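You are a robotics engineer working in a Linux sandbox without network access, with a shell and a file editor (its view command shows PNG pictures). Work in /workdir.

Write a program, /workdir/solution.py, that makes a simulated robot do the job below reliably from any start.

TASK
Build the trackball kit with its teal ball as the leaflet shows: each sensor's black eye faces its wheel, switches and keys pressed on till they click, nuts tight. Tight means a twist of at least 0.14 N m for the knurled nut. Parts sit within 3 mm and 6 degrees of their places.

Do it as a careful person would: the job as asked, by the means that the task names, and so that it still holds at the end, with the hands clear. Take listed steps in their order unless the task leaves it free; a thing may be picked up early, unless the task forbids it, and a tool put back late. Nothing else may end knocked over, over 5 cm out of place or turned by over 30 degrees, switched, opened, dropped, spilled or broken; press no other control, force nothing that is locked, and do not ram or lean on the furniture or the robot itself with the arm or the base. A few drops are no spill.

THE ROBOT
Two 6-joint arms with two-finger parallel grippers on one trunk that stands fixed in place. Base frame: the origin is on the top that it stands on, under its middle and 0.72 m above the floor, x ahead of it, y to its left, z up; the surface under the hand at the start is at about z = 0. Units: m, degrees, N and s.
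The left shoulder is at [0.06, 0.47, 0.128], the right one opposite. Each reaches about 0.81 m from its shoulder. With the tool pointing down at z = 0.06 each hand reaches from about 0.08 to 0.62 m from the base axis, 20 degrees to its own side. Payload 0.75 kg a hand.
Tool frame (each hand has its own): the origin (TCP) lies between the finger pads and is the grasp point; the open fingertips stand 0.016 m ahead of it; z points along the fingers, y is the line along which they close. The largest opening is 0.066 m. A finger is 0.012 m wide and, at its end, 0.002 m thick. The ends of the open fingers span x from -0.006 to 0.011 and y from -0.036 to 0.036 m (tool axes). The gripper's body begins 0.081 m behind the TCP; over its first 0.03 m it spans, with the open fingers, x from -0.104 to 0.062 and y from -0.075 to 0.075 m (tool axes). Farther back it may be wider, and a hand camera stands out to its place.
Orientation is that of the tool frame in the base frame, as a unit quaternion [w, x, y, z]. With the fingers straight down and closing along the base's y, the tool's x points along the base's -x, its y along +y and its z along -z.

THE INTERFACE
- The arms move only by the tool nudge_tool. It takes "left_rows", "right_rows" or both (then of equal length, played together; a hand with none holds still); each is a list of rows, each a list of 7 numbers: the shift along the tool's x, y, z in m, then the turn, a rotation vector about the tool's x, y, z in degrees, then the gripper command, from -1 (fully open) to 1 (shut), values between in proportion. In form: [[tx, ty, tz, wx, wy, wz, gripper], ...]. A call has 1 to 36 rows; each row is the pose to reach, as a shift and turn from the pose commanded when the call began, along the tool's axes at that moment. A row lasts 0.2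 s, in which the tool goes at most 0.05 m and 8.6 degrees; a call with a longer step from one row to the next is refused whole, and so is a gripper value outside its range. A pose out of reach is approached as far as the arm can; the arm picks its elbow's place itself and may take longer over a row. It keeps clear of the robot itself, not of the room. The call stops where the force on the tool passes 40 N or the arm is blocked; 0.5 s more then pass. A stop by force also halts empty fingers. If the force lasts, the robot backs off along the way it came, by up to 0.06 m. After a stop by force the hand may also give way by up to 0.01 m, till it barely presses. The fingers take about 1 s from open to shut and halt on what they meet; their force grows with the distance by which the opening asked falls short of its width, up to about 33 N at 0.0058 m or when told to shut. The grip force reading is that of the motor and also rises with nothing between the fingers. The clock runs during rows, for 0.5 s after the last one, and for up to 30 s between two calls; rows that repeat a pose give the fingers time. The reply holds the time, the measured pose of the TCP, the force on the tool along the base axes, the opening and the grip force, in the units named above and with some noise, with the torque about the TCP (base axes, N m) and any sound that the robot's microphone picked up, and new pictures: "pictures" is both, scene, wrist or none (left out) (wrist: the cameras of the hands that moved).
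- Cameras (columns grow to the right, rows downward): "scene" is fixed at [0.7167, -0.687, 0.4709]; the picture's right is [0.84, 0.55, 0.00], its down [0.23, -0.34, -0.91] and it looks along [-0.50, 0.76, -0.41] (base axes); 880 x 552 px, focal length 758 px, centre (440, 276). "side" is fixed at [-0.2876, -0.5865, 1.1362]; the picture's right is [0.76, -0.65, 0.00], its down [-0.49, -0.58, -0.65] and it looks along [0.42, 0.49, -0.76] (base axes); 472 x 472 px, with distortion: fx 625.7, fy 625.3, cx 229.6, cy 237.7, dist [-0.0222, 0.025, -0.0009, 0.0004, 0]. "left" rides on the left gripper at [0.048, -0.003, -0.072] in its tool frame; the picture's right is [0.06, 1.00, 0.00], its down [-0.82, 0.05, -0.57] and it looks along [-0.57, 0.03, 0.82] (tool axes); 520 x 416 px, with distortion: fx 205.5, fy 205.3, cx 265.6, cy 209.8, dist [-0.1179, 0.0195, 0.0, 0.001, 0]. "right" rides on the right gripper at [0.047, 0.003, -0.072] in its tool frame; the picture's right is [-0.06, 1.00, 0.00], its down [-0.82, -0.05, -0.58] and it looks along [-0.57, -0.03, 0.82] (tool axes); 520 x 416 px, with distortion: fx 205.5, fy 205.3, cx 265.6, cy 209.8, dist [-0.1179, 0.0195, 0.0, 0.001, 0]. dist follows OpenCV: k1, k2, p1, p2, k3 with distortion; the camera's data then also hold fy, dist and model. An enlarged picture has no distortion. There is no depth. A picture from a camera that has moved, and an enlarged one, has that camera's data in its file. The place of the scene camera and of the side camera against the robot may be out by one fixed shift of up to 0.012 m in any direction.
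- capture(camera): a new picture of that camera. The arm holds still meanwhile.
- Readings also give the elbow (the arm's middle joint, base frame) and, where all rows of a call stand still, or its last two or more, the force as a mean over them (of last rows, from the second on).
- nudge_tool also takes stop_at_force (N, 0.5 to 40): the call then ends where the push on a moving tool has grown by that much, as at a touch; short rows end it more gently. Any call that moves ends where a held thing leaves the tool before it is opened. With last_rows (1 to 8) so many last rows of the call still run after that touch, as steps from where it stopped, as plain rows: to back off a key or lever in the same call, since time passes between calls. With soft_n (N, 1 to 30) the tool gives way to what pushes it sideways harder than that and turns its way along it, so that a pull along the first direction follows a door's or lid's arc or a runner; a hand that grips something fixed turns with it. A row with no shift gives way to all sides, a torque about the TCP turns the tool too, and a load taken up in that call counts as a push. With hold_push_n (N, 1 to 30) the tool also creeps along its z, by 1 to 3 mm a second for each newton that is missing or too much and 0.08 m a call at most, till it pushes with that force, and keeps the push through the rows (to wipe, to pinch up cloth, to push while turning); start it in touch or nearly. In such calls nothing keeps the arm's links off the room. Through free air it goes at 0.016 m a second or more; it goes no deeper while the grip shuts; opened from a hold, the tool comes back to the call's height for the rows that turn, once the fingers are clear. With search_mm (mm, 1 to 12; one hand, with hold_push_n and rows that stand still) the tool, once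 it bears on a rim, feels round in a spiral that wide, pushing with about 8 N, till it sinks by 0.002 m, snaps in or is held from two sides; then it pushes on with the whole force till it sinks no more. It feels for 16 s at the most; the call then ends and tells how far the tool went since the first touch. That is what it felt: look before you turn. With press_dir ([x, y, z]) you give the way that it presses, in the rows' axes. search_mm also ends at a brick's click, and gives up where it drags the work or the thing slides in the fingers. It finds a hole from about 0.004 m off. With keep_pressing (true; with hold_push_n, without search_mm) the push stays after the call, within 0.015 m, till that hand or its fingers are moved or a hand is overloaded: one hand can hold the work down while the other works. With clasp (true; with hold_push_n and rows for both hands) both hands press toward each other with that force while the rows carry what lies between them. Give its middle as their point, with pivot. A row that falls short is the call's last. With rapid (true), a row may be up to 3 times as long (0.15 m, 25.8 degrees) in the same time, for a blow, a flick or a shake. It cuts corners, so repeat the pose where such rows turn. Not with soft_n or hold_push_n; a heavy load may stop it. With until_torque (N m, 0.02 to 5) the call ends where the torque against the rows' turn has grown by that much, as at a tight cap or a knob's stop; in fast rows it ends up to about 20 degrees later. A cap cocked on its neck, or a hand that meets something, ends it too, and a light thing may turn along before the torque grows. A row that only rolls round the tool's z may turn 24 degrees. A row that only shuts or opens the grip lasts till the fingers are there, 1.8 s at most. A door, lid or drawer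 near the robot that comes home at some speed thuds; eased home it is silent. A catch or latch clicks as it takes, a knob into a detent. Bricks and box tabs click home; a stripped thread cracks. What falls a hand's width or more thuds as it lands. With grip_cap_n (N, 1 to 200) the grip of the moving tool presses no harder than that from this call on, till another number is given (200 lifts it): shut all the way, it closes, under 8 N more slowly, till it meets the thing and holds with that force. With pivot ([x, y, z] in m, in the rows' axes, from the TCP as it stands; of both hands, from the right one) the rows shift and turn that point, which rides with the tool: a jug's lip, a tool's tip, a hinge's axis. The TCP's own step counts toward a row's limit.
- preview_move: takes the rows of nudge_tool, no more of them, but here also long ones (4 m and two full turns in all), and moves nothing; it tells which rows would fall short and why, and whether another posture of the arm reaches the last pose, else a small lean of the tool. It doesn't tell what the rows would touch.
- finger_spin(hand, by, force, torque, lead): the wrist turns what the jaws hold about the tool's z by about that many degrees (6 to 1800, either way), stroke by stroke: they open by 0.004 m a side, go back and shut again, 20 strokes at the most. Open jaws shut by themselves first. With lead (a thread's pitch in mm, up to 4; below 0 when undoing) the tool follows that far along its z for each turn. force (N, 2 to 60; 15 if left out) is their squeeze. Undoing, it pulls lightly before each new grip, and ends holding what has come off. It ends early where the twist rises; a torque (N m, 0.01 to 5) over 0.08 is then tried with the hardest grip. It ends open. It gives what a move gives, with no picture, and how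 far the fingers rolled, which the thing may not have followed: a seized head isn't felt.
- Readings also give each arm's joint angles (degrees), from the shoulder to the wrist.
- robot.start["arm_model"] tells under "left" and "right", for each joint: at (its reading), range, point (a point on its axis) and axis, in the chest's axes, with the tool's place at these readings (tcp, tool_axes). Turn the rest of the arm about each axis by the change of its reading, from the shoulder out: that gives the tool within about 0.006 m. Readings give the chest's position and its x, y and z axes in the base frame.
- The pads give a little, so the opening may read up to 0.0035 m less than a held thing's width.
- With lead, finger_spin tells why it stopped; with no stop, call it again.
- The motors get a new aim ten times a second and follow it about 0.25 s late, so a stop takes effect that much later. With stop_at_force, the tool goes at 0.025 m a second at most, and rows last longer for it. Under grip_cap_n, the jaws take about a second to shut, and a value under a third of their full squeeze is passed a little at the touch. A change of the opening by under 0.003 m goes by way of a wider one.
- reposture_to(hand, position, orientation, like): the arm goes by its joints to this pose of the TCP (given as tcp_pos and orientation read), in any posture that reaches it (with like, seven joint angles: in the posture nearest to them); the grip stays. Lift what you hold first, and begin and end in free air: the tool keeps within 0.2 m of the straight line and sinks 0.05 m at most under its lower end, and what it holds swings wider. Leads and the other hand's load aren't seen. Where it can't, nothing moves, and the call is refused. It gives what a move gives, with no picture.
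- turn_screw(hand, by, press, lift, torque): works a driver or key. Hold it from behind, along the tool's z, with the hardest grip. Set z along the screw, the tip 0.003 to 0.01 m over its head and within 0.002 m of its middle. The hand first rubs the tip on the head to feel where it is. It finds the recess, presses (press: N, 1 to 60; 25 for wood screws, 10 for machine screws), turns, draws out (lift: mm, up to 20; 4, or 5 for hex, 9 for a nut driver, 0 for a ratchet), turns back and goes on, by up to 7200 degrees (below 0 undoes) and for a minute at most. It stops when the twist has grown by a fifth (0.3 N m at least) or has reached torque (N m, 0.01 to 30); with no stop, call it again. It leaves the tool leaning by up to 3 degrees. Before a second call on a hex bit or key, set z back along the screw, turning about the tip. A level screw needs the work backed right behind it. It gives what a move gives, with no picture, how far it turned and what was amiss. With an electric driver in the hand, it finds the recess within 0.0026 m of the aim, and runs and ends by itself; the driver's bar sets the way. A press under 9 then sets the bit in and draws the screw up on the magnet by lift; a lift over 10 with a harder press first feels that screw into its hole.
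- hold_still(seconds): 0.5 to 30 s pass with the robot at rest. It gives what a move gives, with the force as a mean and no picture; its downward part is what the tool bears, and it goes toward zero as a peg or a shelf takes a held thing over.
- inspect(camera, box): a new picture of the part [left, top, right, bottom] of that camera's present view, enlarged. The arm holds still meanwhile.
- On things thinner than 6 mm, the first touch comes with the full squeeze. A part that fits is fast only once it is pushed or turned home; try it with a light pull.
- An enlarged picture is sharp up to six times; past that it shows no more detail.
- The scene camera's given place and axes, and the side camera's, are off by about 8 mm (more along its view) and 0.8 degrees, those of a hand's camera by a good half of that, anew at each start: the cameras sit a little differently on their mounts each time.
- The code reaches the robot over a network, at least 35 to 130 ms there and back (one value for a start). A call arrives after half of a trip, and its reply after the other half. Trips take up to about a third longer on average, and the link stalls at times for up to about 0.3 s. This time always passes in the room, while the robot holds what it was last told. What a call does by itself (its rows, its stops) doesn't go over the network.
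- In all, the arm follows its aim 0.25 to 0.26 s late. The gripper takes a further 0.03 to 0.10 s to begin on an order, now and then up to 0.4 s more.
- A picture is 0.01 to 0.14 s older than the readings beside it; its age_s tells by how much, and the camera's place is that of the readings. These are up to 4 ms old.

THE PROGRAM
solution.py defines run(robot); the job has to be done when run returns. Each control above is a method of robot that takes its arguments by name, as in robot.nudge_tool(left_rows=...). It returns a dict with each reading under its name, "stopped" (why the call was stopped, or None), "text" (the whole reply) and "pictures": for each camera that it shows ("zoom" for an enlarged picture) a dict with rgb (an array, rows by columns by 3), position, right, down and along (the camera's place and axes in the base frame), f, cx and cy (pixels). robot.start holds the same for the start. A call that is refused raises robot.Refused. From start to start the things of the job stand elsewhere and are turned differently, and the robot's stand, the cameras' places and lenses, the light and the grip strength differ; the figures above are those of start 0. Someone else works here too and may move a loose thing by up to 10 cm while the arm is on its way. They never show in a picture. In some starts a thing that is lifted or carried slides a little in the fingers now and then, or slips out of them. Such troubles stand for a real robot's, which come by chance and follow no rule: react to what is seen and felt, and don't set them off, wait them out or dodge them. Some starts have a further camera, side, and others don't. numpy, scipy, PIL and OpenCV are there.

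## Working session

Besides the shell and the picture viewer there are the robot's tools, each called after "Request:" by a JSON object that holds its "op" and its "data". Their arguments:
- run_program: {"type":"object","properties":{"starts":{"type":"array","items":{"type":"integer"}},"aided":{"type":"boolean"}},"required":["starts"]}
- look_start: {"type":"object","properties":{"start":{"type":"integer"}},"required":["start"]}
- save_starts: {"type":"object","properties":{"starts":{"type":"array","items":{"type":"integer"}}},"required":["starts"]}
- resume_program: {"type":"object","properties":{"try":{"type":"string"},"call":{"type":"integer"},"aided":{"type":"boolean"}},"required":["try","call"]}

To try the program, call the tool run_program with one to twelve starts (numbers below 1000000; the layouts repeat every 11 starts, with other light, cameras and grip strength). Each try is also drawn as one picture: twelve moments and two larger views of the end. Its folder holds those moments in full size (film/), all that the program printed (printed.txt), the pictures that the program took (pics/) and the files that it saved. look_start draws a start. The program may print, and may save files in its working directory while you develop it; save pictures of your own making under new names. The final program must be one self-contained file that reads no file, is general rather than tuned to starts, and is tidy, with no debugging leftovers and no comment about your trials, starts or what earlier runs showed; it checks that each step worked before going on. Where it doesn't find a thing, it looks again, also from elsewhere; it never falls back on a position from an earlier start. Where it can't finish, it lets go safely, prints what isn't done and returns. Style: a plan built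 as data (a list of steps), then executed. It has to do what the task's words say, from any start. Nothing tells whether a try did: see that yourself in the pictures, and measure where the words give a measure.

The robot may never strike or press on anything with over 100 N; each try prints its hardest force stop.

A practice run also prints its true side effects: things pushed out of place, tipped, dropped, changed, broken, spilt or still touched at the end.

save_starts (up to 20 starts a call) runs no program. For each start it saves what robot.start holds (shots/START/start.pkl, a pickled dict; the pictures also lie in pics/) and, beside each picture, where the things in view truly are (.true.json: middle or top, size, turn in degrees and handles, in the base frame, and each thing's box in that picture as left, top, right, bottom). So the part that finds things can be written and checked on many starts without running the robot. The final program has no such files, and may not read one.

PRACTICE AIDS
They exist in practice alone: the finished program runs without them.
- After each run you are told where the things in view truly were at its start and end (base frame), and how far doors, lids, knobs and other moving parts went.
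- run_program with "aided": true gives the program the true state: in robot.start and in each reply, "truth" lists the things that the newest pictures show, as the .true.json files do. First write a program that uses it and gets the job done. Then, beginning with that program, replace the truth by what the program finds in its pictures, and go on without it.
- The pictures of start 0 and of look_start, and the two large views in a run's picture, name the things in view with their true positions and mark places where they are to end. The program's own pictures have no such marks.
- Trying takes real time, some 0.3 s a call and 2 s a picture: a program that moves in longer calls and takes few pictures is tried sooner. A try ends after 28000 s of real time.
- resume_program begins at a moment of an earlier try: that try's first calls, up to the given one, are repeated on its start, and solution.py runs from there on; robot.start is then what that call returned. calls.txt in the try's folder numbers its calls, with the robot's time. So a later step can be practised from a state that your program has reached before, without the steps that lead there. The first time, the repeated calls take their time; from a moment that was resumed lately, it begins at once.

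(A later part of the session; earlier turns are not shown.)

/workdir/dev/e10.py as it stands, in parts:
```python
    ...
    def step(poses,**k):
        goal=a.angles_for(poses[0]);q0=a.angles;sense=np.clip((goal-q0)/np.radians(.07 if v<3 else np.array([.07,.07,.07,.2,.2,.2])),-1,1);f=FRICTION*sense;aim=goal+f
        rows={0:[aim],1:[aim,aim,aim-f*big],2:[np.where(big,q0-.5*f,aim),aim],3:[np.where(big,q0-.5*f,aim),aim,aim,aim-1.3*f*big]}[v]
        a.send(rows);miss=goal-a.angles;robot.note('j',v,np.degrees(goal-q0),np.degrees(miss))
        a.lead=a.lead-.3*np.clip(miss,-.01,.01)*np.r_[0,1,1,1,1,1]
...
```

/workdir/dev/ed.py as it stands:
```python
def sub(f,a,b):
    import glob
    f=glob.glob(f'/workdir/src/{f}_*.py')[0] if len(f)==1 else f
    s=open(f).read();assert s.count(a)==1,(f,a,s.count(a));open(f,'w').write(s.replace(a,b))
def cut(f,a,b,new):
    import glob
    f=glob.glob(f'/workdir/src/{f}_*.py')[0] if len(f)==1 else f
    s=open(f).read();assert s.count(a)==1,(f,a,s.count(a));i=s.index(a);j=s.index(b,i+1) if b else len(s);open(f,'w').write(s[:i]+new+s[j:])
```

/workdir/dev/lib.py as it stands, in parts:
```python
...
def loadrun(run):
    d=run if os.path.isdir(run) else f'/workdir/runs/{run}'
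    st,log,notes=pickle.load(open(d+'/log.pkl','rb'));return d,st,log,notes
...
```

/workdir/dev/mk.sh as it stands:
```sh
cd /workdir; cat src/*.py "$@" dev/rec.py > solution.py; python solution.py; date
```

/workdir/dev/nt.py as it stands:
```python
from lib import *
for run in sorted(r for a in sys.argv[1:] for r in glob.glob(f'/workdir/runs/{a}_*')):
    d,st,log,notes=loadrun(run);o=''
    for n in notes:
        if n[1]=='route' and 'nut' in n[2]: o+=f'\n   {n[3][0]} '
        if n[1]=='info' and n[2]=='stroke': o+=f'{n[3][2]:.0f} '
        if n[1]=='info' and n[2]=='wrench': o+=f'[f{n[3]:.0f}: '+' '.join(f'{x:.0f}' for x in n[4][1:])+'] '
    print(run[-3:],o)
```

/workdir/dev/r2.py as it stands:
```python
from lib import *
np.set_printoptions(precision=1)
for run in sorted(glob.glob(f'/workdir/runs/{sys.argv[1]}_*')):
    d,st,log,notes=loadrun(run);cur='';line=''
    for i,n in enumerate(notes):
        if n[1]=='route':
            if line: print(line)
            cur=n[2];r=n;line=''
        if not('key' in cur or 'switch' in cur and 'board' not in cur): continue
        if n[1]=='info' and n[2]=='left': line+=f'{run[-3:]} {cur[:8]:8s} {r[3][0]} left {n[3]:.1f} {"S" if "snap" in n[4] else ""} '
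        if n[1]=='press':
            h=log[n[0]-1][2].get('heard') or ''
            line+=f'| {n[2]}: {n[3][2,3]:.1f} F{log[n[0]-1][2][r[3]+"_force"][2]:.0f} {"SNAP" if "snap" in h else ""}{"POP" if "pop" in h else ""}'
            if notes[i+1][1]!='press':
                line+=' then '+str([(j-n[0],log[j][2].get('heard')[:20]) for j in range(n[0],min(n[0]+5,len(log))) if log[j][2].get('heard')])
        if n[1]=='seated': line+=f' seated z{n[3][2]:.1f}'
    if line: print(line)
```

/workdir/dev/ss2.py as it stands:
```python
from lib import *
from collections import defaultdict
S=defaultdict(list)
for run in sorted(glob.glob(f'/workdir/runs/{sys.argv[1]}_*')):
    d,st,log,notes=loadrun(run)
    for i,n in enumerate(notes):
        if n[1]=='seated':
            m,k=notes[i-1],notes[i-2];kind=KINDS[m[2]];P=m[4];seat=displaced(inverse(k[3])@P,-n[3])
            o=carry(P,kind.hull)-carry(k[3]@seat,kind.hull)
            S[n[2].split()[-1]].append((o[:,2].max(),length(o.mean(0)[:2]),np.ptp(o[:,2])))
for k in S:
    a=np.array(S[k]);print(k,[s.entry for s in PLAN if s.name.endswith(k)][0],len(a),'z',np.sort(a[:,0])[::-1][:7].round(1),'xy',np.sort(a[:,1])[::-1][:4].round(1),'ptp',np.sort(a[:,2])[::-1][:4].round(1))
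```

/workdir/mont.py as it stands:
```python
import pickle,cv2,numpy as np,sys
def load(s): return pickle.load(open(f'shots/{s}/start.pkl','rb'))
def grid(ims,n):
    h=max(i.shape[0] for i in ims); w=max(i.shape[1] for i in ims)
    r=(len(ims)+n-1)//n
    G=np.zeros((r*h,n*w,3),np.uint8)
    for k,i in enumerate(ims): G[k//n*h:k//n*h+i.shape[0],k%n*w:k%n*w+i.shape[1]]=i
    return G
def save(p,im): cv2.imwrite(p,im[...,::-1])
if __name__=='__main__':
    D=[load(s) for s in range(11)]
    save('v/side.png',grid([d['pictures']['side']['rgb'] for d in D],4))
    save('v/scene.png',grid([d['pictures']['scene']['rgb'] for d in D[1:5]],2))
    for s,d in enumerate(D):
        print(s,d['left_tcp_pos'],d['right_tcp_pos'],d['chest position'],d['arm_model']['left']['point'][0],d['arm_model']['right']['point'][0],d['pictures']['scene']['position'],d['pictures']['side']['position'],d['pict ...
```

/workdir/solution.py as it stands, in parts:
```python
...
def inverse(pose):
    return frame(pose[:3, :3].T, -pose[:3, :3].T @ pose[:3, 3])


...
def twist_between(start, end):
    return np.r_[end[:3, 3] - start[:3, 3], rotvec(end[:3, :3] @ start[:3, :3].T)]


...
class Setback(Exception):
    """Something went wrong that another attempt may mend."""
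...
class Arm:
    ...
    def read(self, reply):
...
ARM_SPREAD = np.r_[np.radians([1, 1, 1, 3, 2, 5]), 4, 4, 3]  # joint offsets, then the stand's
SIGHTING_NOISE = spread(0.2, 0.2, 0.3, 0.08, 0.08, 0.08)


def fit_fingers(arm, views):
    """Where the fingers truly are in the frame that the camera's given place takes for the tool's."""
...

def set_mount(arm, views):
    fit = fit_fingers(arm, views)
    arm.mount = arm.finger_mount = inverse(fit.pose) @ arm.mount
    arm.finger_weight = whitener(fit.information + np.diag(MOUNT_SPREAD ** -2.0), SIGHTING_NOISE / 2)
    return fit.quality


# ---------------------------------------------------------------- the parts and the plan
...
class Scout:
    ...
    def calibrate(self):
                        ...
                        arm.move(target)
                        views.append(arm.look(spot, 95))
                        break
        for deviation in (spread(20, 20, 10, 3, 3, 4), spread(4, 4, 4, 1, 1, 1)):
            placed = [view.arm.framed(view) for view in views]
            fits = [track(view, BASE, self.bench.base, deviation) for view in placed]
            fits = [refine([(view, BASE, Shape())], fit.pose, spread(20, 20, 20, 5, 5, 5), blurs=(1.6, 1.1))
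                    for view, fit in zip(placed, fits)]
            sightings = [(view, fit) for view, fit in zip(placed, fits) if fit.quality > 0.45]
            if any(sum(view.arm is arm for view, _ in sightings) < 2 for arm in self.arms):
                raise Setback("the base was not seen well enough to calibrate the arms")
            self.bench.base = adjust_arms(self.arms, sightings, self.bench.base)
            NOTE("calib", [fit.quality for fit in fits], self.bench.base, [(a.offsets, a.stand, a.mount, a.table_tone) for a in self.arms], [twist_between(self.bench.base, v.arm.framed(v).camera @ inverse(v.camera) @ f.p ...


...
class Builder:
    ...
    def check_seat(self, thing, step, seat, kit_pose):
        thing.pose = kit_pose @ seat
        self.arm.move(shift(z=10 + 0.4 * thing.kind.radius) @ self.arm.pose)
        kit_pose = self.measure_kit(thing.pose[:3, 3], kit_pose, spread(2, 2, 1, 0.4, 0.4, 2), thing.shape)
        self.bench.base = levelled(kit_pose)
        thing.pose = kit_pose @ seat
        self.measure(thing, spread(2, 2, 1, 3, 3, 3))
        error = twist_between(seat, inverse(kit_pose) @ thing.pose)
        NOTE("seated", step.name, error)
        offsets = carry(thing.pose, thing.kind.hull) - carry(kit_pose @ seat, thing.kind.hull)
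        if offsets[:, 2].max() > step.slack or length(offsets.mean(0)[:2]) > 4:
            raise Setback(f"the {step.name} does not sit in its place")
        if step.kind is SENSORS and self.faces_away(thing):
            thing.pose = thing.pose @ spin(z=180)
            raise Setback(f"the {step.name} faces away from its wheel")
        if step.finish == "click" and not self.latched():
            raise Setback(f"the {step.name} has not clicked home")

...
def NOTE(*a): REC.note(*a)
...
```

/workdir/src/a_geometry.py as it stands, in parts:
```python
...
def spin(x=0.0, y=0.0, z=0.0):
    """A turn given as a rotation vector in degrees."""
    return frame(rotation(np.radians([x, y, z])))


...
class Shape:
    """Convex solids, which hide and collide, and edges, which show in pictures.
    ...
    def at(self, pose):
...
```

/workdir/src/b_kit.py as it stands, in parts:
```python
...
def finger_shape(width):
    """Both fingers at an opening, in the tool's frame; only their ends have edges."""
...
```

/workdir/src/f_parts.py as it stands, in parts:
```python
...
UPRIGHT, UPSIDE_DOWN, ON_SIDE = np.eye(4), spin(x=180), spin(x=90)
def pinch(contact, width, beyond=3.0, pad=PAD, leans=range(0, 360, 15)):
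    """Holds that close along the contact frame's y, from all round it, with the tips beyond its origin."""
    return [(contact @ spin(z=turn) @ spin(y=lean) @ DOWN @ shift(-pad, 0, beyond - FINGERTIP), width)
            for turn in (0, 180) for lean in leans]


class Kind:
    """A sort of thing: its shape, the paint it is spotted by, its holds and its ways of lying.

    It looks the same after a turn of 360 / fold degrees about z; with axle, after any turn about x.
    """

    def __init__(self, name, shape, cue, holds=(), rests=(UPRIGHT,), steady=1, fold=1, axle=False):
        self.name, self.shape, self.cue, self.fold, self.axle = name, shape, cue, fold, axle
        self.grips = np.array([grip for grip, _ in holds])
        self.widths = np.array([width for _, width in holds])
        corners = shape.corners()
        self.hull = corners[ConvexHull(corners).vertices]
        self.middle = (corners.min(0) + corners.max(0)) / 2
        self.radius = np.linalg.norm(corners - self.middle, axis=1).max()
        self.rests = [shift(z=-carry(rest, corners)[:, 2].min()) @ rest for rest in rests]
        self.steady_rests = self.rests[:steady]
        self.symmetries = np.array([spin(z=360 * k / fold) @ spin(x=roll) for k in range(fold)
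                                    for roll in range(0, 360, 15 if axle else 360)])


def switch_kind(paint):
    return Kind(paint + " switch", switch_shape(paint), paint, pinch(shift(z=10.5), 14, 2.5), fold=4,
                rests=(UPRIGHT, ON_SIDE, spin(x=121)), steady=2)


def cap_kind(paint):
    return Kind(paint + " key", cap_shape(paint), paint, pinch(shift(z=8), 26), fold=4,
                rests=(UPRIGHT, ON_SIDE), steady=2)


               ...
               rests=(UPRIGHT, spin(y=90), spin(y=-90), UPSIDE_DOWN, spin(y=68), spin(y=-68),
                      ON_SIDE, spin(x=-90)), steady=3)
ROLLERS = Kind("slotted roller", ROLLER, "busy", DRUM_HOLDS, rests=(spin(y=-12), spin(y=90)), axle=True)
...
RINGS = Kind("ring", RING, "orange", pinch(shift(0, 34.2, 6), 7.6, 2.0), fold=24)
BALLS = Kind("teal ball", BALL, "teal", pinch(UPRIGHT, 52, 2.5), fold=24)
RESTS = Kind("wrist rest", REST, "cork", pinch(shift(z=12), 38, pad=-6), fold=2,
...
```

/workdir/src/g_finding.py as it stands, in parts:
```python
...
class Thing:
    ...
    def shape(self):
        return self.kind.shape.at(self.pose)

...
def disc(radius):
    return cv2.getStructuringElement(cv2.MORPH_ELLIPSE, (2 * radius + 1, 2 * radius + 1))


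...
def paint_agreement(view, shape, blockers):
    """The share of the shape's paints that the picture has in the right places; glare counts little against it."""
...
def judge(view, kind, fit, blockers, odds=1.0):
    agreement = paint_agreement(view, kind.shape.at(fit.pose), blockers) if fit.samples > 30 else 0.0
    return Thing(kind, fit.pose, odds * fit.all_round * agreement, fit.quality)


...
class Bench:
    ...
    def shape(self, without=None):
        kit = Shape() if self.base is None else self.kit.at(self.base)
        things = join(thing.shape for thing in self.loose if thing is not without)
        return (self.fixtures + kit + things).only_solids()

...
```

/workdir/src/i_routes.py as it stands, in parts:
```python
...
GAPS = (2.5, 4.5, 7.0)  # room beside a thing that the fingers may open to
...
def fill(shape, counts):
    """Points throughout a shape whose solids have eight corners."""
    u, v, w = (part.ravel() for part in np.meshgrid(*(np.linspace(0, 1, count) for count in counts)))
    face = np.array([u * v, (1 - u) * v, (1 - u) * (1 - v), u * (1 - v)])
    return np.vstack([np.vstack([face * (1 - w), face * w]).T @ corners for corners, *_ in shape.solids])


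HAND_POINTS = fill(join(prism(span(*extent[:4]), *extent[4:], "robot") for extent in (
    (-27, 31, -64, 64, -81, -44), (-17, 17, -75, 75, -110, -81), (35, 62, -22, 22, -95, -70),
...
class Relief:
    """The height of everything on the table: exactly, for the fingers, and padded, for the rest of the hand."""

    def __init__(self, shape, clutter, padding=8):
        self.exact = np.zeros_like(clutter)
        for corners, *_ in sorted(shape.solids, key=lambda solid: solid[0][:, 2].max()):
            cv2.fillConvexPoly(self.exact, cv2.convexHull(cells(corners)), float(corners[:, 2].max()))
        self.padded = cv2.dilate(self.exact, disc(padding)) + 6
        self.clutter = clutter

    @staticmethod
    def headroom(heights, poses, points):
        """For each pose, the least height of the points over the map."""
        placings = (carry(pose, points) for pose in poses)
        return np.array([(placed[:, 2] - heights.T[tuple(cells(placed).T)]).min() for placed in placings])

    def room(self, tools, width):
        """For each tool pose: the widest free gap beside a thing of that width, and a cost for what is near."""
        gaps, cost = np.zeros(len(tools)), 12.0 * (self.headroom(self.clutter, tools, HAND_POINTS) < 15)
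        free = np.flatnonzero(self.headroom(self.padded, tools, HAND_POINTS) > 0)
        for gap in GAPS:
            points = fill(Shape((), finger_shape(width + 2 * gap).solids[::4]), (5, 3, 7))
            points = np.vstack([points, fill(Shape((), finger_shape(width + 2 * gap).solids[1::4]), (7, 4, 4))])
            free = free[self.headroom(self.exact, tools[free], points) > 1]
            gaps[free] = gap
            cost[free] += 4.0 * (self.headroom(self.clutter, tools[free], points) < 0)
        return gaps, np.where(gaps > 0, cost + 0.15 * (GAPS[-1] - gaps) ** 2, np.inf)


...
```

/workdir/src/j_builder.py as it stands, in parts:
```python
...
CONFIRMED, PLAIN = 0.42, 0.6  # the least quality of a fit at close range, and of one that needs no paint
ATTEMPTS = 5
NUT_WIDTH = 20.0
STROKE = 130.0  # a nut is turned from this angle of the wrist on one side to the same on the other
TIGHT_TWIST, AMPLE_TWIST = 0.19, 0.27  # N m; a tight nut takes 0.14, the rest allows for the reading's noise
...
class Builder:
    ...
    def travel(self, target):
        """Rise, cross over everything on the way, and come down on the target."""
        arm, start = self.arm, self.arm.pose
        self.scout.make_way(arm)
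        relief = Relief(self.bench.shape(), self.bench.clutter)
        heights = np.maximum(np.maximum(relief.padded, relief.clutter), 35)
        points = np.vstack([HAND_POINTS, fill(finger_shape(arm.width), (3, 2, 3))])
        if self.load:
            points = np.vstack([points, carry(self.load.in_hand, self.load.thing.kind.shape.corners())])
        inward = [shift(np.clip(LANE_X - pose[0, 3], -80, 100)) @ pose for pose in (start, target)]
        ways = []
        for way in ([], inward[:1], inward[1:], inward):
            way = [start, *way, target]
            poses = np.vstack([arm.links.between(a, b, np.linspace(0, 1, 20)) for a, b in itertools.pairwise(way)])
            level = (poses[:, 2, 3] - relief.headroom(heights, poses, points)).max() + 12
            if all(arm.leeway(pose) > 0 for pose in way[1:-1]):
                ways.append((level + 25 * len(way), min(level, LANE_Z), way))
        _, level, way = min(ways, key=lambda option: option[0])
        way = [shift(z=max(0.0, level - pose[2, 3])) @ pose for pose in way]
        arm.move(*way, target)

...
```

```bash
cd /workdir/dev; mv nt.py nutstat.py; rm -rf __pycache__/nt.*; python3 nutstat.py 028 2>&1 | tail -40; python3 r2.py 028 2>&1 | tail -12 | cut -c1-250; python3 ss2.py 028 2>&1 | tail -20 | cut -c1-200
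```

```text
253 
   l 19 20 19 20 19 19 19 19 19 [f12: 28] 
   l 11 20 20 20 15 18 21 20 17 17 [f12: 19 24 23 21 19 21 -8] 18 [f12: 23 25 32] 
254 
   l 17 19 18 20 19 20 18 19 20 [f8: 11 18 20 20 23 25 26 23 24 31] 
   l 
   r 17 20 20 19 19 20 18 19 20 [f8: 14 14 19 17 25 25 26 16 16 15] 19 [f8: 15 23 32] 
255 
   l 18 19 18 22 19 17 18 19 18 [f13: 17 10 12 17 24 15 23 20 10] 19 [f13: 18 15 16 14 14 6 8 2 3 -4 -7] 18 [f13: 13 9 14 14 11 8 4] 19 [f13: 20 16 15 17 14 8 12 6 3 -1 0] 
   l 
   r 17 22 19 20 17 18 20 20 20 [f13: 13 15 20 15 13 12] 19 [f13: 13 15 12 10 10 9 11 -4 3 -5 11] 17 [f13: 14 3 22 25 18] 
256 
   l 17 18 19 20 19 20 19 18 19 [f9: 12 14 14 14 16 26 28] 
   r 20 20 19 19 21 19 20 20 20 [f10: 18 18 24 26 33] 
257 
   l 21 17 18 18 19 20 18 19 20 [f10: 19 29] 
   l 18 21 20 19 21 19 20 20 19 [f10: 21 19 22 18 21 15 12 10 8 6 4] 19 [f10: 17 17 18 13 6 -2 1 1 -10 16 23] 
258 
   l 17 19 19 18 18 20 20 19 18 [f11: 16 17 15 17 19 19 14] 19 [f11: 12 23 25 29] 
   l 
   r 19 19 17 18 18 19 17 19 20 [f12: 9 9 19 16 15 12 15 14 -5 2 -9] 18 [f12: 2 17 22 29] 
259 
   l 18 19 19 18 18 20 20 20 19 [f12: 11 17 19 22 26 24 22 12 18 15] 18 [f12: 19 29] 
   l 19 20 19 18 21 18 19 19 18 [f11: 13 14 15 25 20 34] 
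260 
   l 21 20 20 19 19 19 18 18 19 [f10: 14 19 16 16 19 20 16 16] 19 [f10: 16 26 23 18 19 17 16] 
   l 
   r 20 20 19 19 18 19 18 19 19 [f6: 14 15 14 25 19 17 19 19] 18 [f6: 23 22 23 20 21] 
261 
   l 19 19 20 18 20 17 19 18 20 [f10: 13 22 20 21 18 16 10] 18 [f10: 16 21 15 18 14] 
   l 
   r 19 18 20 19 19 19 20 18 20 [f10: 10 21 19 17 19 18 18] 17 [f10: 14 21 16 10 23] 
262 
   l 19 24 19 22 22 17 19 20 23 [f9: 16 15 26 19 22 21 18 19 17 15 12] 21 [f9: 18 20 15 19 24] 
   l 
   l 18 18 20 18 19 19 20 19 18 [f11: 13 14 18 24 24 22 21 25 20 7] 19 [f11: 16 18 16 -2 17] 18 [f11: 14 28] 
263 
   l 16 19 20 18 18 19 18 19 20 [f13: 12 11 11 11 13 11] 18 [f13: 17 21 17 14 14 10] 18 [f13: 16 17 16 17 19 8] 
   r 
   r 17 19 19 20 18 19 20 21 20 [f10: 7 14 15 19 13 16 16 17 13] 17 [f10: 18 20 11 19 12 14 13 12 9 7 0] 17 [f10: 8 -2] 18 [f10: 11 12 11 7 2 6 -3 -4 -6 -7 12] 18 [f10: 12 17 26 7 6 7] 
261 red swit r left -0.5 S | 7: -0.5 F14  then [] seated z1.7
261 yellow s r left 0.1 S | 7: 0.1 F13  then [] seated z1.8
261 red key  r left 0.3 S | 7: 0.3 F12  then [] seated z1.0
261 yellow k r left 0.6 S | 7: 0.6 F15  then [] seated z0.5
262 red swit l left -0.1 S | 7: -0.2 F14  then [] seated z1.9
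262 yellow s l left 0.1 S | 7: -0.0 F12  then [] seated z1.8
262 red key  l left 0.5 S | 7: 0.6 F14  then [] seated z0.4
262 yellow k l left 0.0 S | 7: 0.0 F15  then [] seated z-0.0
263 red swit l left -0.1 S | 7: -0.2 F14  then [] seated z1.0
263 yellow s l left 0.0 S | 7: -0.1 F11  then [] seated z0.7
263 red key  r left -0.3 S | 7: -0.3 F14  then [] seated z0.7
263 yellow k r left -0.6 S | 7: -0.6 F14  then [] seated z-0.0
sensor 14 22 z [1.  0.7 0.7 0.7 0.5 0.5 0.3] xy [2.  0.8 0.6 0.5] ptp [1.  0.5 0.4 0.3]
roller 11 22 z [1.  0.9 0.9 0.8 0.7 0.7 0.7] xy [1.  0.7 0.7 0.7] ptp [1.1 1.1 0.8 0.7]
idler 11 11 z [0.9 0.6 0.6 0.5 0.2 0.2 0.1] xy [1.1 0.7 0.7 0.7] ptp [0.5 0.4 0.4 0.4]
board 9 11 z [1.1 1.1 1.  0.8 0.7 0.6 0.4] xy [1.3 0.8 0.7 0.6] ptp [1.3 1.  0.9 0.9]
switch 6 22 z [2.8 2.8 2.7 2.5 2.4 2.4 2.4] xy [1.4 1.2 0.9 0.9] ptp [1.7 1.5 1.4 1.4]
key 8 22 z [2.9 2.8 2.7 2.3 2.1 2.  1.8] xy [1.2 1.1 0.8 0.8] ptp [1.6 1.6 1.1 1.1]
plate 26 11 z [ 1.5  1.1  0.7  0.1  0.  -0.  -0.2] xy [1.7 1.5 1.5 0.7] ptp [5.6 3.7 2.2 2.1]
nut 11 44 z [5.2 4.3 4.2 3.3 3.1 1.4 1.3] xy [2.9 2.7 2.5 2. ] ptp [1.5 0.9 0.8 0.7]
ring 6 10 z [1.6 1.4 1.1 1.  1.  0.6 0.6] xy [1.4 1.4 0.6 0.6] ptp [1.2 1.2 1.  1. ]
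ball 22 10 z [3.1 2.6 2.6 1.9 1.7 1.1 1.1] xy [1.4 1.2 1.1 0.9] ptp [2.  1.9 1.8 1.6]
rest 11 10 z [7.3 7.1 6.  5.4 5.3 5.  5. ] xy [1.4 1.3 1.2 0.8] ptp [8.4 8.  7.8 7.8]
```

```bash
cd /workdir/dev; cat pl.py; python3 pl.py 100 101 102 103 104 105 106 107 108 109 110 > /tmp/pl_before.txt 2>&1; python3 - <<'E'
from ed import *
sub('g','''    agreement = paint_agreement(view, kind.shape.at(fit.pose), blockers) if fit.samples > 30 else 0.0
    return Thing(kind, fit.pose, odds * fit.all_round * agreement, fit.quality)''','''    """Weigh a fit by its paints, the less so the better its edges, unless only paint tells the kind."""
    if fit.samples <= 30:
        return Thing(kind, fit.pose, 0.0, fit.quality)
    agreement = paint_agreement(view, kind.shape.at(fit.pose), blockers)
    if not kind.by_paint:
        agreement += (1 - agreement) * np.clip(1.5 * (fit.all_round - 0.45), 0, 1)
    return Thing(kind, fit.pose, odds * fit.all_round * agreement, fit.quality)''')
sub('f','''    It looks the same after a turn of 360 / fold degrees about z; with axle, after any turn about x.
    """

    def __init__(self, name, shape, cue, holds=(), rests=(UPRIGHT,), steady=1, fold=1, axle=False):
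        self.name, self.shape, self.cue, self.fold, self.axle = name, shape, cue, fold, axle
''','''    It looks the same after a turn of 360 / fold degrees about z; with axle, after any turn about x.
    With by_paint, nothing but its paints tells it from another kind or from itself turned round.
    """

    def __init__(self, name, shape, cue, holds=(), rests=(UPRIGHT,), steady=1, fold=1, axle=False, by_paint=False):
        self.name, self.shape, self.cue = name, shape, cue
        self.fold, self.axle, self.by_paint = fold, axle, by_paint
''')
sub('f','rests=(UPRIGHT, ON_SIDE, spin(x=121)), steady=2)','rests=(UPRIGHT, ON_SIDE, spin(x=121)), steady=2, by_paint=True)')
sub('f','''                rests=(UPRIGHT, ON_SIDE), steady=2)''','''                rests=(UPRIGHT, ON_SIDE), steady=2, by_paint=True)''')
sub('f','ON_SIDE, spin(x=-90)), steady=3)','ON_SIDE, spin(x=-90)), steady=3, by_paint=True)')
sub('f','pinch(UPRIGHT, 52, 2.5), fold=24)','pinch(UPRIGHT, 52, 2.5), fold=24, by_paint=True)')
sub('i','''    """The height of everything on the table: exactly, for the fingers, and padded, for the rest of the hand."""
''','''    """The height of everything on the table: exact for the fingertips, and ever wider for the rest of the hand."""
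''')
sub('i','''        self.padded = cv2''','''        self.widened = cv2.dilate(self.exact, disc(3))
        self.padded = cv2''')
cut('i','''            points = fill(Shape((), finger_shape(width + 2 * gap).solids[::4])''','''        return gaps, np.where''','''            fingers = finger_shape(width + 2 * gap).solids
            shanks = fill(Shape((), fingers[1::4]), (7, 4, 6))
            points = np.vstack([fill(Shape((), fingers[::4]), (5, 3, 7)), shanks])
            free = free[self.headroom(self.exact, tools[free], points) > 1]
            gaps[free] = gap
            cost[free] += 4.0 * (self.headroom(self.clutter, tools[free], points) < 0)
            cost[free] += 1.5 * (self.headroom(self.widened, tools[free], shanks) < 1)
''')
E
python3 pl.py 100 101 102 103 104 105 106 107 108 109 110 > /tmp/pl_after.txt 2>&1; diff /tmp/pl_before.txt /tmp/pl_after.txt | cut -c1-420
```

```text
from lib import *
import time
def truth_bench(st):
    r=Rb();r.start=st;arms=[Arm(r,h) for h in('left','right')];b=Bench(arms);sw=['red switch','yellow switch']
    for t in st['truth']:
        nm=TN[t['name']];nm=sw.pop() if nm=='switch' else 'red key' if nm=='key' else nm;k=KINDS[nm]
        P=shift(*np.array(t['centre'])*1e3)@spin(z=t['yaw'])@spin(x=t['tilt'] if nm=='sensor' else 0)@shift(*-k.middle)
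        if nm=='base': P[2,3]=0;b.base=P
        else: b.loose.append(Thing(k,P))
        if nm=='idler': b.loose.append(Thing(RACKS,P@shift(0,-40,-32)))
    return arms,b
if __name__=='__main__':
  for s in map(int,sys.argv[1:]):
    arms,b=truth_bench(loadrun(f'011_start{s}')[1]);print('---',s,end=' ')
    for step in PLAN:
        th=[t for t in b.loose if t.kind is step.kind]
        if th:
            th=th[0];print('|',step.name.split()[-1],end=' ')
            for leg in range(5):
                t0=time.time()
                try: r=plan_route(arms,b,th,step)
                except Setback: print('NONE',end=' ');break
                ln=lambda T:round(np.degrees(np.arccos(np.clip(-(T@r.grip)[2,2],-1,1))))
                print(f'{r.arm.side[0]}{r.cost:.0f}'+(f' t{ln(th.pose)}/{ln(r.target)}' if ln(th.pose)+ln(r.target) else '')+(f' g{r.gaps[0]:.0f}/{r.gaps[1]:.0f}' if min(r.gaps)<7 else '')+(f' w{r.width}' if step.kind is SENSORS else '')+(f' >{r.target[:2,3].round()} {time.time()-t0:.1f}s' +r.end if r.end!='seat' else ''),end=' ')
                th.pose=r.target
                if r.end=='seat': break
            b.loose.remove(th)
        b.kit=b.kit+step.kind.shape.at(step.seat)
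    print()
1,11c1,11
< --- 100 | sensor l59 t45/45 w18 >[146.  99.] 3.9stable l35 t45/45 w18 | sensor r4 w18 | roller l5 | roller l3 | idler l4 | board r3 | switch r3 | switch l3 | key l3 | plate l4 | nut l3 | nut l15 >[136.   0.] 1.4stable r3 | ring l3 | ball r5 | rest r10 t15/15 
< --- 101 | sensor l11 t15/15 w18 | sensor l4 w18 | roller l6 | roller l4 | idler l4 | board r3 | switch r3 | switch r2 | key r3 | plate l4 | nut l3 | nut r4 | ring l3 | ball r3 | rest r10 t15/15 
< --- 102 | sensor r3 w18 | sensor l3 w18 | roller l4 | roller l4 | idler l4 | board r3 | switch r3 | switch l4 | key r3 | plate l3 | nut l2 | nut r5 | ring l3 | ball r4 | rest r11 t15/15 
< --- 103 | sensor l5 w18 | sensor l3 w18 | roller l3 | roller l3 | idler l3 | board l3 | switch l4 | switch r5 | key r12 t15/15 | plate l3 | nut l2 | nut l6 | ring l3 | ball r14 >[143. -19.] 0.8stable l3 | rest r11 t15/15 
< --- 104 | sensor l12 t15/15 w18 | sensor l11 t15/15 w18 | roller l7 | roller l4 | idler l5 | board r3 | switch l3 | switch r4 | key l2 | plate l4 | nut l4 | nut l15 >[126.   0.] 1.3stable r3 | ring l4 | ball r3 | rest r10 t15/15 
< --- 105 | sensor l4 g7/4 w15 | sensor l3 w18 | roller l3 | roller l3 | idler l3 | board r3 | switch r2 | switch r20 t30/30 >[ 360. -194.] 1.4stable r2 | key l10 t15/15 | plate l4 | nut l3 | nut l6 | ring l3 | ball r4 | rest r10 t15/15 
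< --- 106 | sensor r4 w18 | sensor l3 w18 | roller l7 | roller l4 | idler l5 | board r3 | switch r4 | switch r3 | key r5 | plate l4 | nut l5 | nut l19 t15/15 >[162.   0.] 1.5stable r3 | ring l4 | ball r10 t15/15 | rest r11 t15/15 
< --- 107 | sensor l16 w18 >[130.  44.] 3.9stable r4 w18 | sensor l3 w18 | roller l10 t0/15 | roller l4 | idler l6 | board r3 | switch r10 t15/15 | switch r2 | key r3 | plate l4 | nut l3 | nut l14 >[135.   0.] 1.4stable r3 | ring l4 | ball r4 | rest r11 t15/15 
< --- 108 | sensor l4 w18 | sensor l3 w18 | roller l5 | roller l4 | idler l3 | board l5 | switch l2 | switch l3 | key l3 | plate l3 | nut l21 t15/15 >[388. 245.] 1.4stable l6 | nut l3 | ring l3 | ball r10 t15/15 | rest r21 >[164. -33.] 1.0stable l10 t15/15 
< --- 109 | sensor l14 t15/15 w18 | sensor l5 w18 | roller l10 t0/15 | roller l4 | idler l10 t15/15 | board r3 | switch l3 | switch r3 | key r3 | plate l5 | nut l3 | nut r19 t30/30 >[ 354. -216.] 1.4stable r2 | ring l4 | ball r4 | rest r10 t15/15 
< --- 110 | sensor r5 g7/4 w18 | sensor l5 w18 | roller l4 | roller l4 | idler l3 | board r3 | switch l2 | switch r3 | key l2 | plate l3 | nut l3 | nut l5 | ring l3 | ball r10 t15/15 | rest r11 t15/15 
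---
> --- 100 | sensor l59 t45/45 w18 >[146.  99.] 3.4stable l35 t45/45 w18 | sensor r4 w18 | roller l5 | roller l6 | idler l4 | board r3 | switch r3 | switch l3 | key l3 | plate l4 | nut l3 | nut l15 >[136.   0.] 1.4stable r3 | ring l3 | ball r5 | rest r15 t15/15 
> --- 101 | sensor l11 t15/15 w18 | sensor l4 w18 | roller l6 | roller l6 g7/4 | idler l4 | board r3 | switch r3 | switch r2 | key r3 | plate l4 | nut l3 | nut r4 | ring l3 | ball r3 | rest r15 t15/15 
> --- 102 | sensor r4 g7/4 w15 | sensor l3 w18 | roller l4 | roller l6 g7/4 | idler l4 | board r3 | switch r3 | switch l4 | key r3 | plate l3 | nut l2 | nut r5 | ring l3 | ball r4 | rest r16 t15/15 
> --- 103 | sensor l5 g7/4 w15 | sensor l3 w18 | roller l3 | roller l6 | idler l3 | board l3 | switch l4 | switch r5 | key r12 t15/15 | plate l3 | nut l2 | nut l6 | ring l3 | ball r14 >[143. -19.] 1.0stable l3 | rest r16 t15/15 
> --- 104 | sensor l12 t15/15 w18 | sensor l11 t15/15 w18 | roller l7 | roller l7 | idler l5 | board r3 | switch l3 | switch r4 | key l2 | plate l4 | nut l4 | nut l15 >[126.   0.] 1.2stable r3 | ring l4 | ball r3 | rest r14 t15/15 
> --- 105 | sensor l4 g7/4 w15 | sensor l3 w18 | roller l3 | roller l6 | idler l3 | board r3 | switch r2 | switch r20 t30/30 >[ 360. -194.] 1.2stable r2 | key l10 t15/15 | plate l4 | nut l3 | nut l6 | ring l3 | ball r4 | rest r14 t15/15 
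> --- 106 | sensor r5 g7/4 w15 | sensor l3 w18 | roller l7 | roller l6 g7/4 | idler l5 | board r3 | switch r4 | switch r3 | key r5 | plate l4 | nut l5 | nut l19 t15/15 >[162.   0.] 1.3stable r3 | ring l4 | ball r10 t15/15 | rest r15 t15/15 
> --- 107 | sensor l17 w15 >[130.  44.] 3.3stable r4 g7/4 w15 | sensor l3 w18 | roller l10 t0/15 | roller l6 g7/4 | idler l6 | board r3 | switch r10 t15/15 | switch r2 | key r3 | plate l4 | nut l3 | nut l14 >[135.   0.] 1.5stable r3 | ring l4 | ball r4 | rest r15 t15/15 
> --- 108 | sensor l6 g7/4 w15 | sensor l3 w18 | roller l5 | roller l7 | idler l3 | board l5 | switch l2 | switch l3 | key l3 | plate l3 | nut l21 t15/15 >[388. 245.] 1.4stable l6 | nut l3 | ring l3 | ball r10 t15/15 | rest r26 >[164. -33.] 0.8stable l15 t15/15 
> --- 109 | sensor l14 t15/15 w18 | sensor l5 w18 | roller l10 t0/15 | roller l7 | idler l10 t15/15 | board r3 | switch l3 | switch r3 | key r3 | plate l5 | nut l3 | nut r19 t30/30 >[ 354. -216.] 1.5stable r2 | ring l4 | ball r4 | rest r15 t15/15 
> --- 110 | sensor r5 g7/4 w15 | sensor l5 w18 | roller l4 | roller l7 | idler l3 | board r3 | switch l2 | switch r3 | key l2 | plate l3 | nut l3 | nut l5 | ring l3 | ball r10 t15/15 | rest r16 t15/15 
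```

```bash
cd /workdir/dev; python3 - <<'E'
from ed import *
cut('i','''        free = np.flatnonzero(self.headroom(self.padded''','''        return gaps, np.where''','''        free = np.flatnonzero(self.headroom(self.padded, tools, HAND_POINTS) > 0)
        cost[free] += 3.0 * (self.headroom(self.widened, tools[free], shank_points(width)) < 1)
        for gap in GAPS:
            points = np.vstack([tip_points(width + 2 * gap), shank_points(width + 2 * gap)])
            free = free[self.headroom(self.exact, tools[free], points) > 1]
            gaps[free] = gap
            cost[free] += 4.0 * (self.headroom(self.clutter, tools[free], points) < 0)
''')
sub('i','''HAND_POINTS = fill(''','''def tip_points(opening):
    return fill(Shape((), finger_shape(opening).solids[::4]), (5, 3, 7))


def shank_points(opening):
    return fill(Shape((), finger_shape(opening).solids[1::4]), (7, 4, 6))


HAND_POINTS = fill(''')
E
python3 pl.py 100 101 102 103 104 105 106 107 108 109 110 | cut -c1-330
```

```text
--- 100 | sensor l59 t45/45 w18 >[146.  99.] 4.4stable l35 t45/45 w18 | sensor r4 w18 | roller l5 | roller l3 | idler l4 | board r3 | switch r3 | switch l3 | key l3 | plate l4 | nut l3 | nut l15 >[136.   0.] 1.4stable r3 | ring l3 | ball r5 | rest r13 t15/15 
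--- 101 | sensor l11 t15/15 w18 | sensor l4 w18 | roller l6 | roller l5 g7/4 | idler l4 | board r3 | switch r3 | switch r2 | key r3 | plate l4 | nut l3 | nut r4 | ring l3 | ball r3 | rest r13 t15/15 
--- 102 | sensor r4 g7/4 w15 | sensor l3 w18 | roller l4 | roller l4 g7/4 | idler l4 | board r3 | switch r3 | switch l4 | key r3 | plate l3 | nut l2 | nut r5 | ring l3 | ball r4 | rest r14 t15/15 
--- 103 | sensor l5 g7/4 w15 | sensor l3 w18 | roller l3 | roller l3 | idler l3 | board l3 | switch l4 | switch r5 | key r12 t15/15 | plate l3 | nut l2 | nut l6 | ring l3 | ball r14 >[143. -19.] 1.0stable l3 | rest r14 t15/15 
--- 104 | sensor l12 t15/15 w18 | sensor l11 t15/15 w18 | roller l7 | roller l4 | idler l5 | board r3 | switch l3 | switch r4 | key l2 | plate l4 | nut l4 | nut l15 >[126.   0.] 1.7stable r3 | ring l4 | ball r3 | rest r13 t15/15 
--- 105 | sensor l4 g7/4 w15 | sensor l3 w18 | roller l3 | roller l3 | idler l3 | board r3 | switch r2 | switch r20 t30/30 >[ 360. -194.] 1.6stable r2 | key l10 t15/15 | plate l4 | nut l3 | nut l6 | ring l3 | ball r4 | rest r13 t15/15 
--- 106 | sensor r5 g7/4 w15 | sensor l3 w18 | roller l7 | roller l5 g7/4 | idler l5 | board r3 | switch r4 | switch r3 | key r5 | plate l4 | nut l5 | nut l19 t15/15 >[162.   0.] 2.0stable r3 | ring l4 | ball r10 t15/15 | rest r14 t15/15 
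--- 107 | sensor l17 w15 >[130.  44.] 4.7stable r4 g7/4 w15 | sensor l3 w18 | roller l10 t0/15 | roller l5 g7/4 | idler l6 | board r3 | switch r10 t15/15 | switch r2 | key r3 | plate l4 | nut l3 | nut l14 >[135.   0.] 1.7stable r3 | ring l4 | ball r4 | rest r14 t15/15 
--- 108 | sensor l6 g7/4 w15 | sensor l3 w18 | roller l5 | roller l4 | idler l3 | board l5 | switch l2 | switch l3 | key l3 | plate l3 | nut l21 t15/15 >[388. 245.] 1.7stable l6 | nut l3 | ring l3 | ball r10 t15/15 | rest r24 >[164. -33.] 1.1stable l13 t15/15 
--- 109 | sensor l14 t15/15 w18 | sensor l5 w18 | roller l10 t0/15 | roller l4 | idler l10 t15/15 | board r3 | switch l3 | switch r3 | key r3 | plate l5 | nut l3 | nut r19 t30/30 >[ 354. -216.] 1.7stable r2 | ring l4 | ball r4 | rest r13 t15/15 
--- 110 | sensor r5 g7/4 w15 | sensor l5 w18 | roller l4 | roller l4 | idler l3 | board r3 | switch l2 | switch r3 | key l2 | plate l3 | nut l3 | nut l5 | ring l3 | ball r10 t15/15 | rest r14 t15/15 
```

```bash
cd /workdir/dev; python3 - <<'E'
from lib import *
q=[]
for run in sorted(r for a in ('022','024','028') for r in glob.glob(f'/workdir/runs/{a}_*')):
    q+=[round(n[2],2) for n in loadrun(run)[3] if n[1]=='mount']
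print(sorted(q)[:12],max(q))
from ed import *
sub('j','np.maximum(relief.padded, relief.clutter), 35)','np.maximum(relief.padded, relief.clutter), TALLEST_PART)')
sub('j','ATTEMPTS = 5\n','ATTEMPTS = 5\nTALLEST_PART = 52.0  # hands cross above this everywhere, since loose things may have been moved\n')
E
grep -n "NOTE" ../src/*.py | grep -v "^\S*\s*NOTE(" ; grep -n "NOTE" ../src/*.py | cut -c1-150
```

```text
[0.79, 0.8, np.float64(0.8), np.float64(0.8), 0.81, 0.81, np.float64(0.81), np.float64(0.81), 0.82, np.float64(0.82), np.float64(0.82), np.float64(0.82)] 0.92
../src/h_scout.py:83:            NOTE("lead", spot, radius, [(t.kind.name, t.likeness, t.pose) for t in found], view.call)
../src/h_scout.py:116:                NOTE("racked", thing.kind.name, thing.likeness)
../src/h_scout.py:140:            NOTE('loose',[(t.kind.name,t.likeness,t.pose) for t in self.bench.loose])
../src/h_scout.py:158:            NOTE("info", "follow", thing.likeness, twist_between(self.bench.base, thing.pose))
../src/h_scout.py:171:            NOTE("mount", set_mount(arm, views))
../src/h_scout.py:196:            NOTE("calib", [fit.quality for fit in fits], self.bench.base, [(a.offsets, a.stand, a.mount, a.table_tone) for a in 
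../src/j_builder.py:66:        NOTE("measure", kind.name, found.likeness, found.pose, twist_between(before, found.pose), found.quality)
../src/j_builder.py:91:            NOTE("route", step.name, route.arm.side, route.cost, route.width, route.gaps, route.end=="seat", route.grip, route.
../src/j_builder.py:106:        NOTE("grasp", twist_between(thing.pose @ route.grip, arm.pose), inverse(arm.pose) @ thing.pose)
../src/j_builder.py:109:        NOTE("shut", arm.width, route.width, arm.reply[arm.side + "_gripper_force"])
../src/j_builder.py:126:        NOTE("info", "forks", 100 * refine([sight], pose, spread(1, 1, 1, 5, 5, 2)).quality)
../src/j_builder.py:148:        NOTE("load", kind.name, fit.quality, arm.pose @ fit.pose, twist_between(inverse(load.route.grip), fit.pose))
../src/j_builder.py:160:        NOTE("kit", fit.quality, fit.pose @ inverse(centre) @ kit_pose, twist_between(centre, fit.pose), len(PLAN) - len(self.
../src/j_builder.py:171:            NOTE("sink", push, twist_between(target, arm.pose @ self.load.in_hand))
../src/j_builder.py:208:            NOTE("info", "left", left, arm.heard)
../src/j_builder.py:225:            NOTE("press", force, shift(*(self.arm.pose - tool)[:3, 3]), self.arm.reply["text"])
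../src/j_builder.py:252:        NOTE("info", "wrench", 100 * friction, 100 * np.array(twists), "w", arm.width, (arm.pose - start)[:3, 3])
../src/j_builder.py:269:            NOTE("info", "stroke", carry(inverse(arm.pose), nut.pose[:3, 3]), "w", arm.width)
../src/j_builder.py:274:            NOTE("info", "to", np.degrees(arm.angles[5]), carry(inverse(arm.pose), nut.pose[:3, 3]), "w", arm.width)
../src/j_builder.py:298:        NOTE("seated", step.name, error)
../src/j_builder.py:362:            NOTE("setback", str(setback))
../src/j_builder.py:378:        NOTE('loose',[(t.kind.name,t.likeness,t.pose) for t in self.bench.loose]); cv2.imwrite('clutter.png',np.uint8(np.clip(
```

```bash
cd /workdir/dev; python3 - <<'E'
from ed import *
sub('h','            NOTE("mount", set_mount(arm, views))\n','            set_mount(arm, views)\n')
sub('e','''def set_mount(arm, views):
    fit = fit_fingers(arm, views)
''','''def set_mount(arm, views):
    """Correct the camera's place on the hand from views of the fingers."""
    fit = fit_fingers(arm, views)
    NOTE("mount", fit.quality)
    if fit.quality < WELL_SEEN:
        raise Setback(f"the {arm.side} camera does not see its fingers well")
''')
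sub('e','    return fit.quality\n','')
sub('e','0.08, 0.08, 0.08)\n','0.08, 0.08, 0.08)\nWELL_SEEN = 0.45  # the least quality of a fit to calibrate by\n')
sub('h','fit.quality > 0.45]','fit.quality > WELL_SEEN]')
sub('j','''        error = twist_between(seat, inverse(kit_pose) @ thing.pose)
        NOTE("seated", step.name, error)''','''        NOTE("seated", step.name, twist_between(seat, inverse(kit_pose) @ thing.pose))''')
s=open('/workdir/src/c_vision.py').read()
if not s.startswith('\n'): open('/workdir/src/c_vision.py','w').write('\n\n'+s)
E
cat > final.sh <<'E'
cd /workdir; cat src/*.py | grep -v '^ *NOTE(' > solution.py; python solution.py; wc solution.py; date
E
sh final.sh; python3 -m pyflakes ../solution.py 2>&1 | head; awk 'length>120' ../solution.py; sh mk.sh;  for s in 5 6; do timeout 500 python3 smoke.py $s 2>&1 | tail -3 | cut -c1-300 & done; wait
```

```text
 1843 10571 90747 solution.py
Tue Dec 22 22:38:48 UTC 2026
python3.13: No module named pyflakes
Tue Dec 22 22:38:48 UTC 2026
5 826 left 0 ['the base is not where it was seen', 'the slotted roller is not where it w', 'the fingers caught a fork beside the', 'the red switch has not clicked home', 'the yellow switch has not clicked ho', 'the red key has not clicked home', 'the yellow key has not clicked home', 'the yellow key
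6 780 left 0 ['the base is not where it was seen', 'the slotted roller is not where it w', 'the slotted roller is not where it w', 'the base is not where it was seen', 'the fingers caught a fork beside the', 'the fingers caught a fork beside the', 'the red key is not where it was seen', 'the yellow 
```

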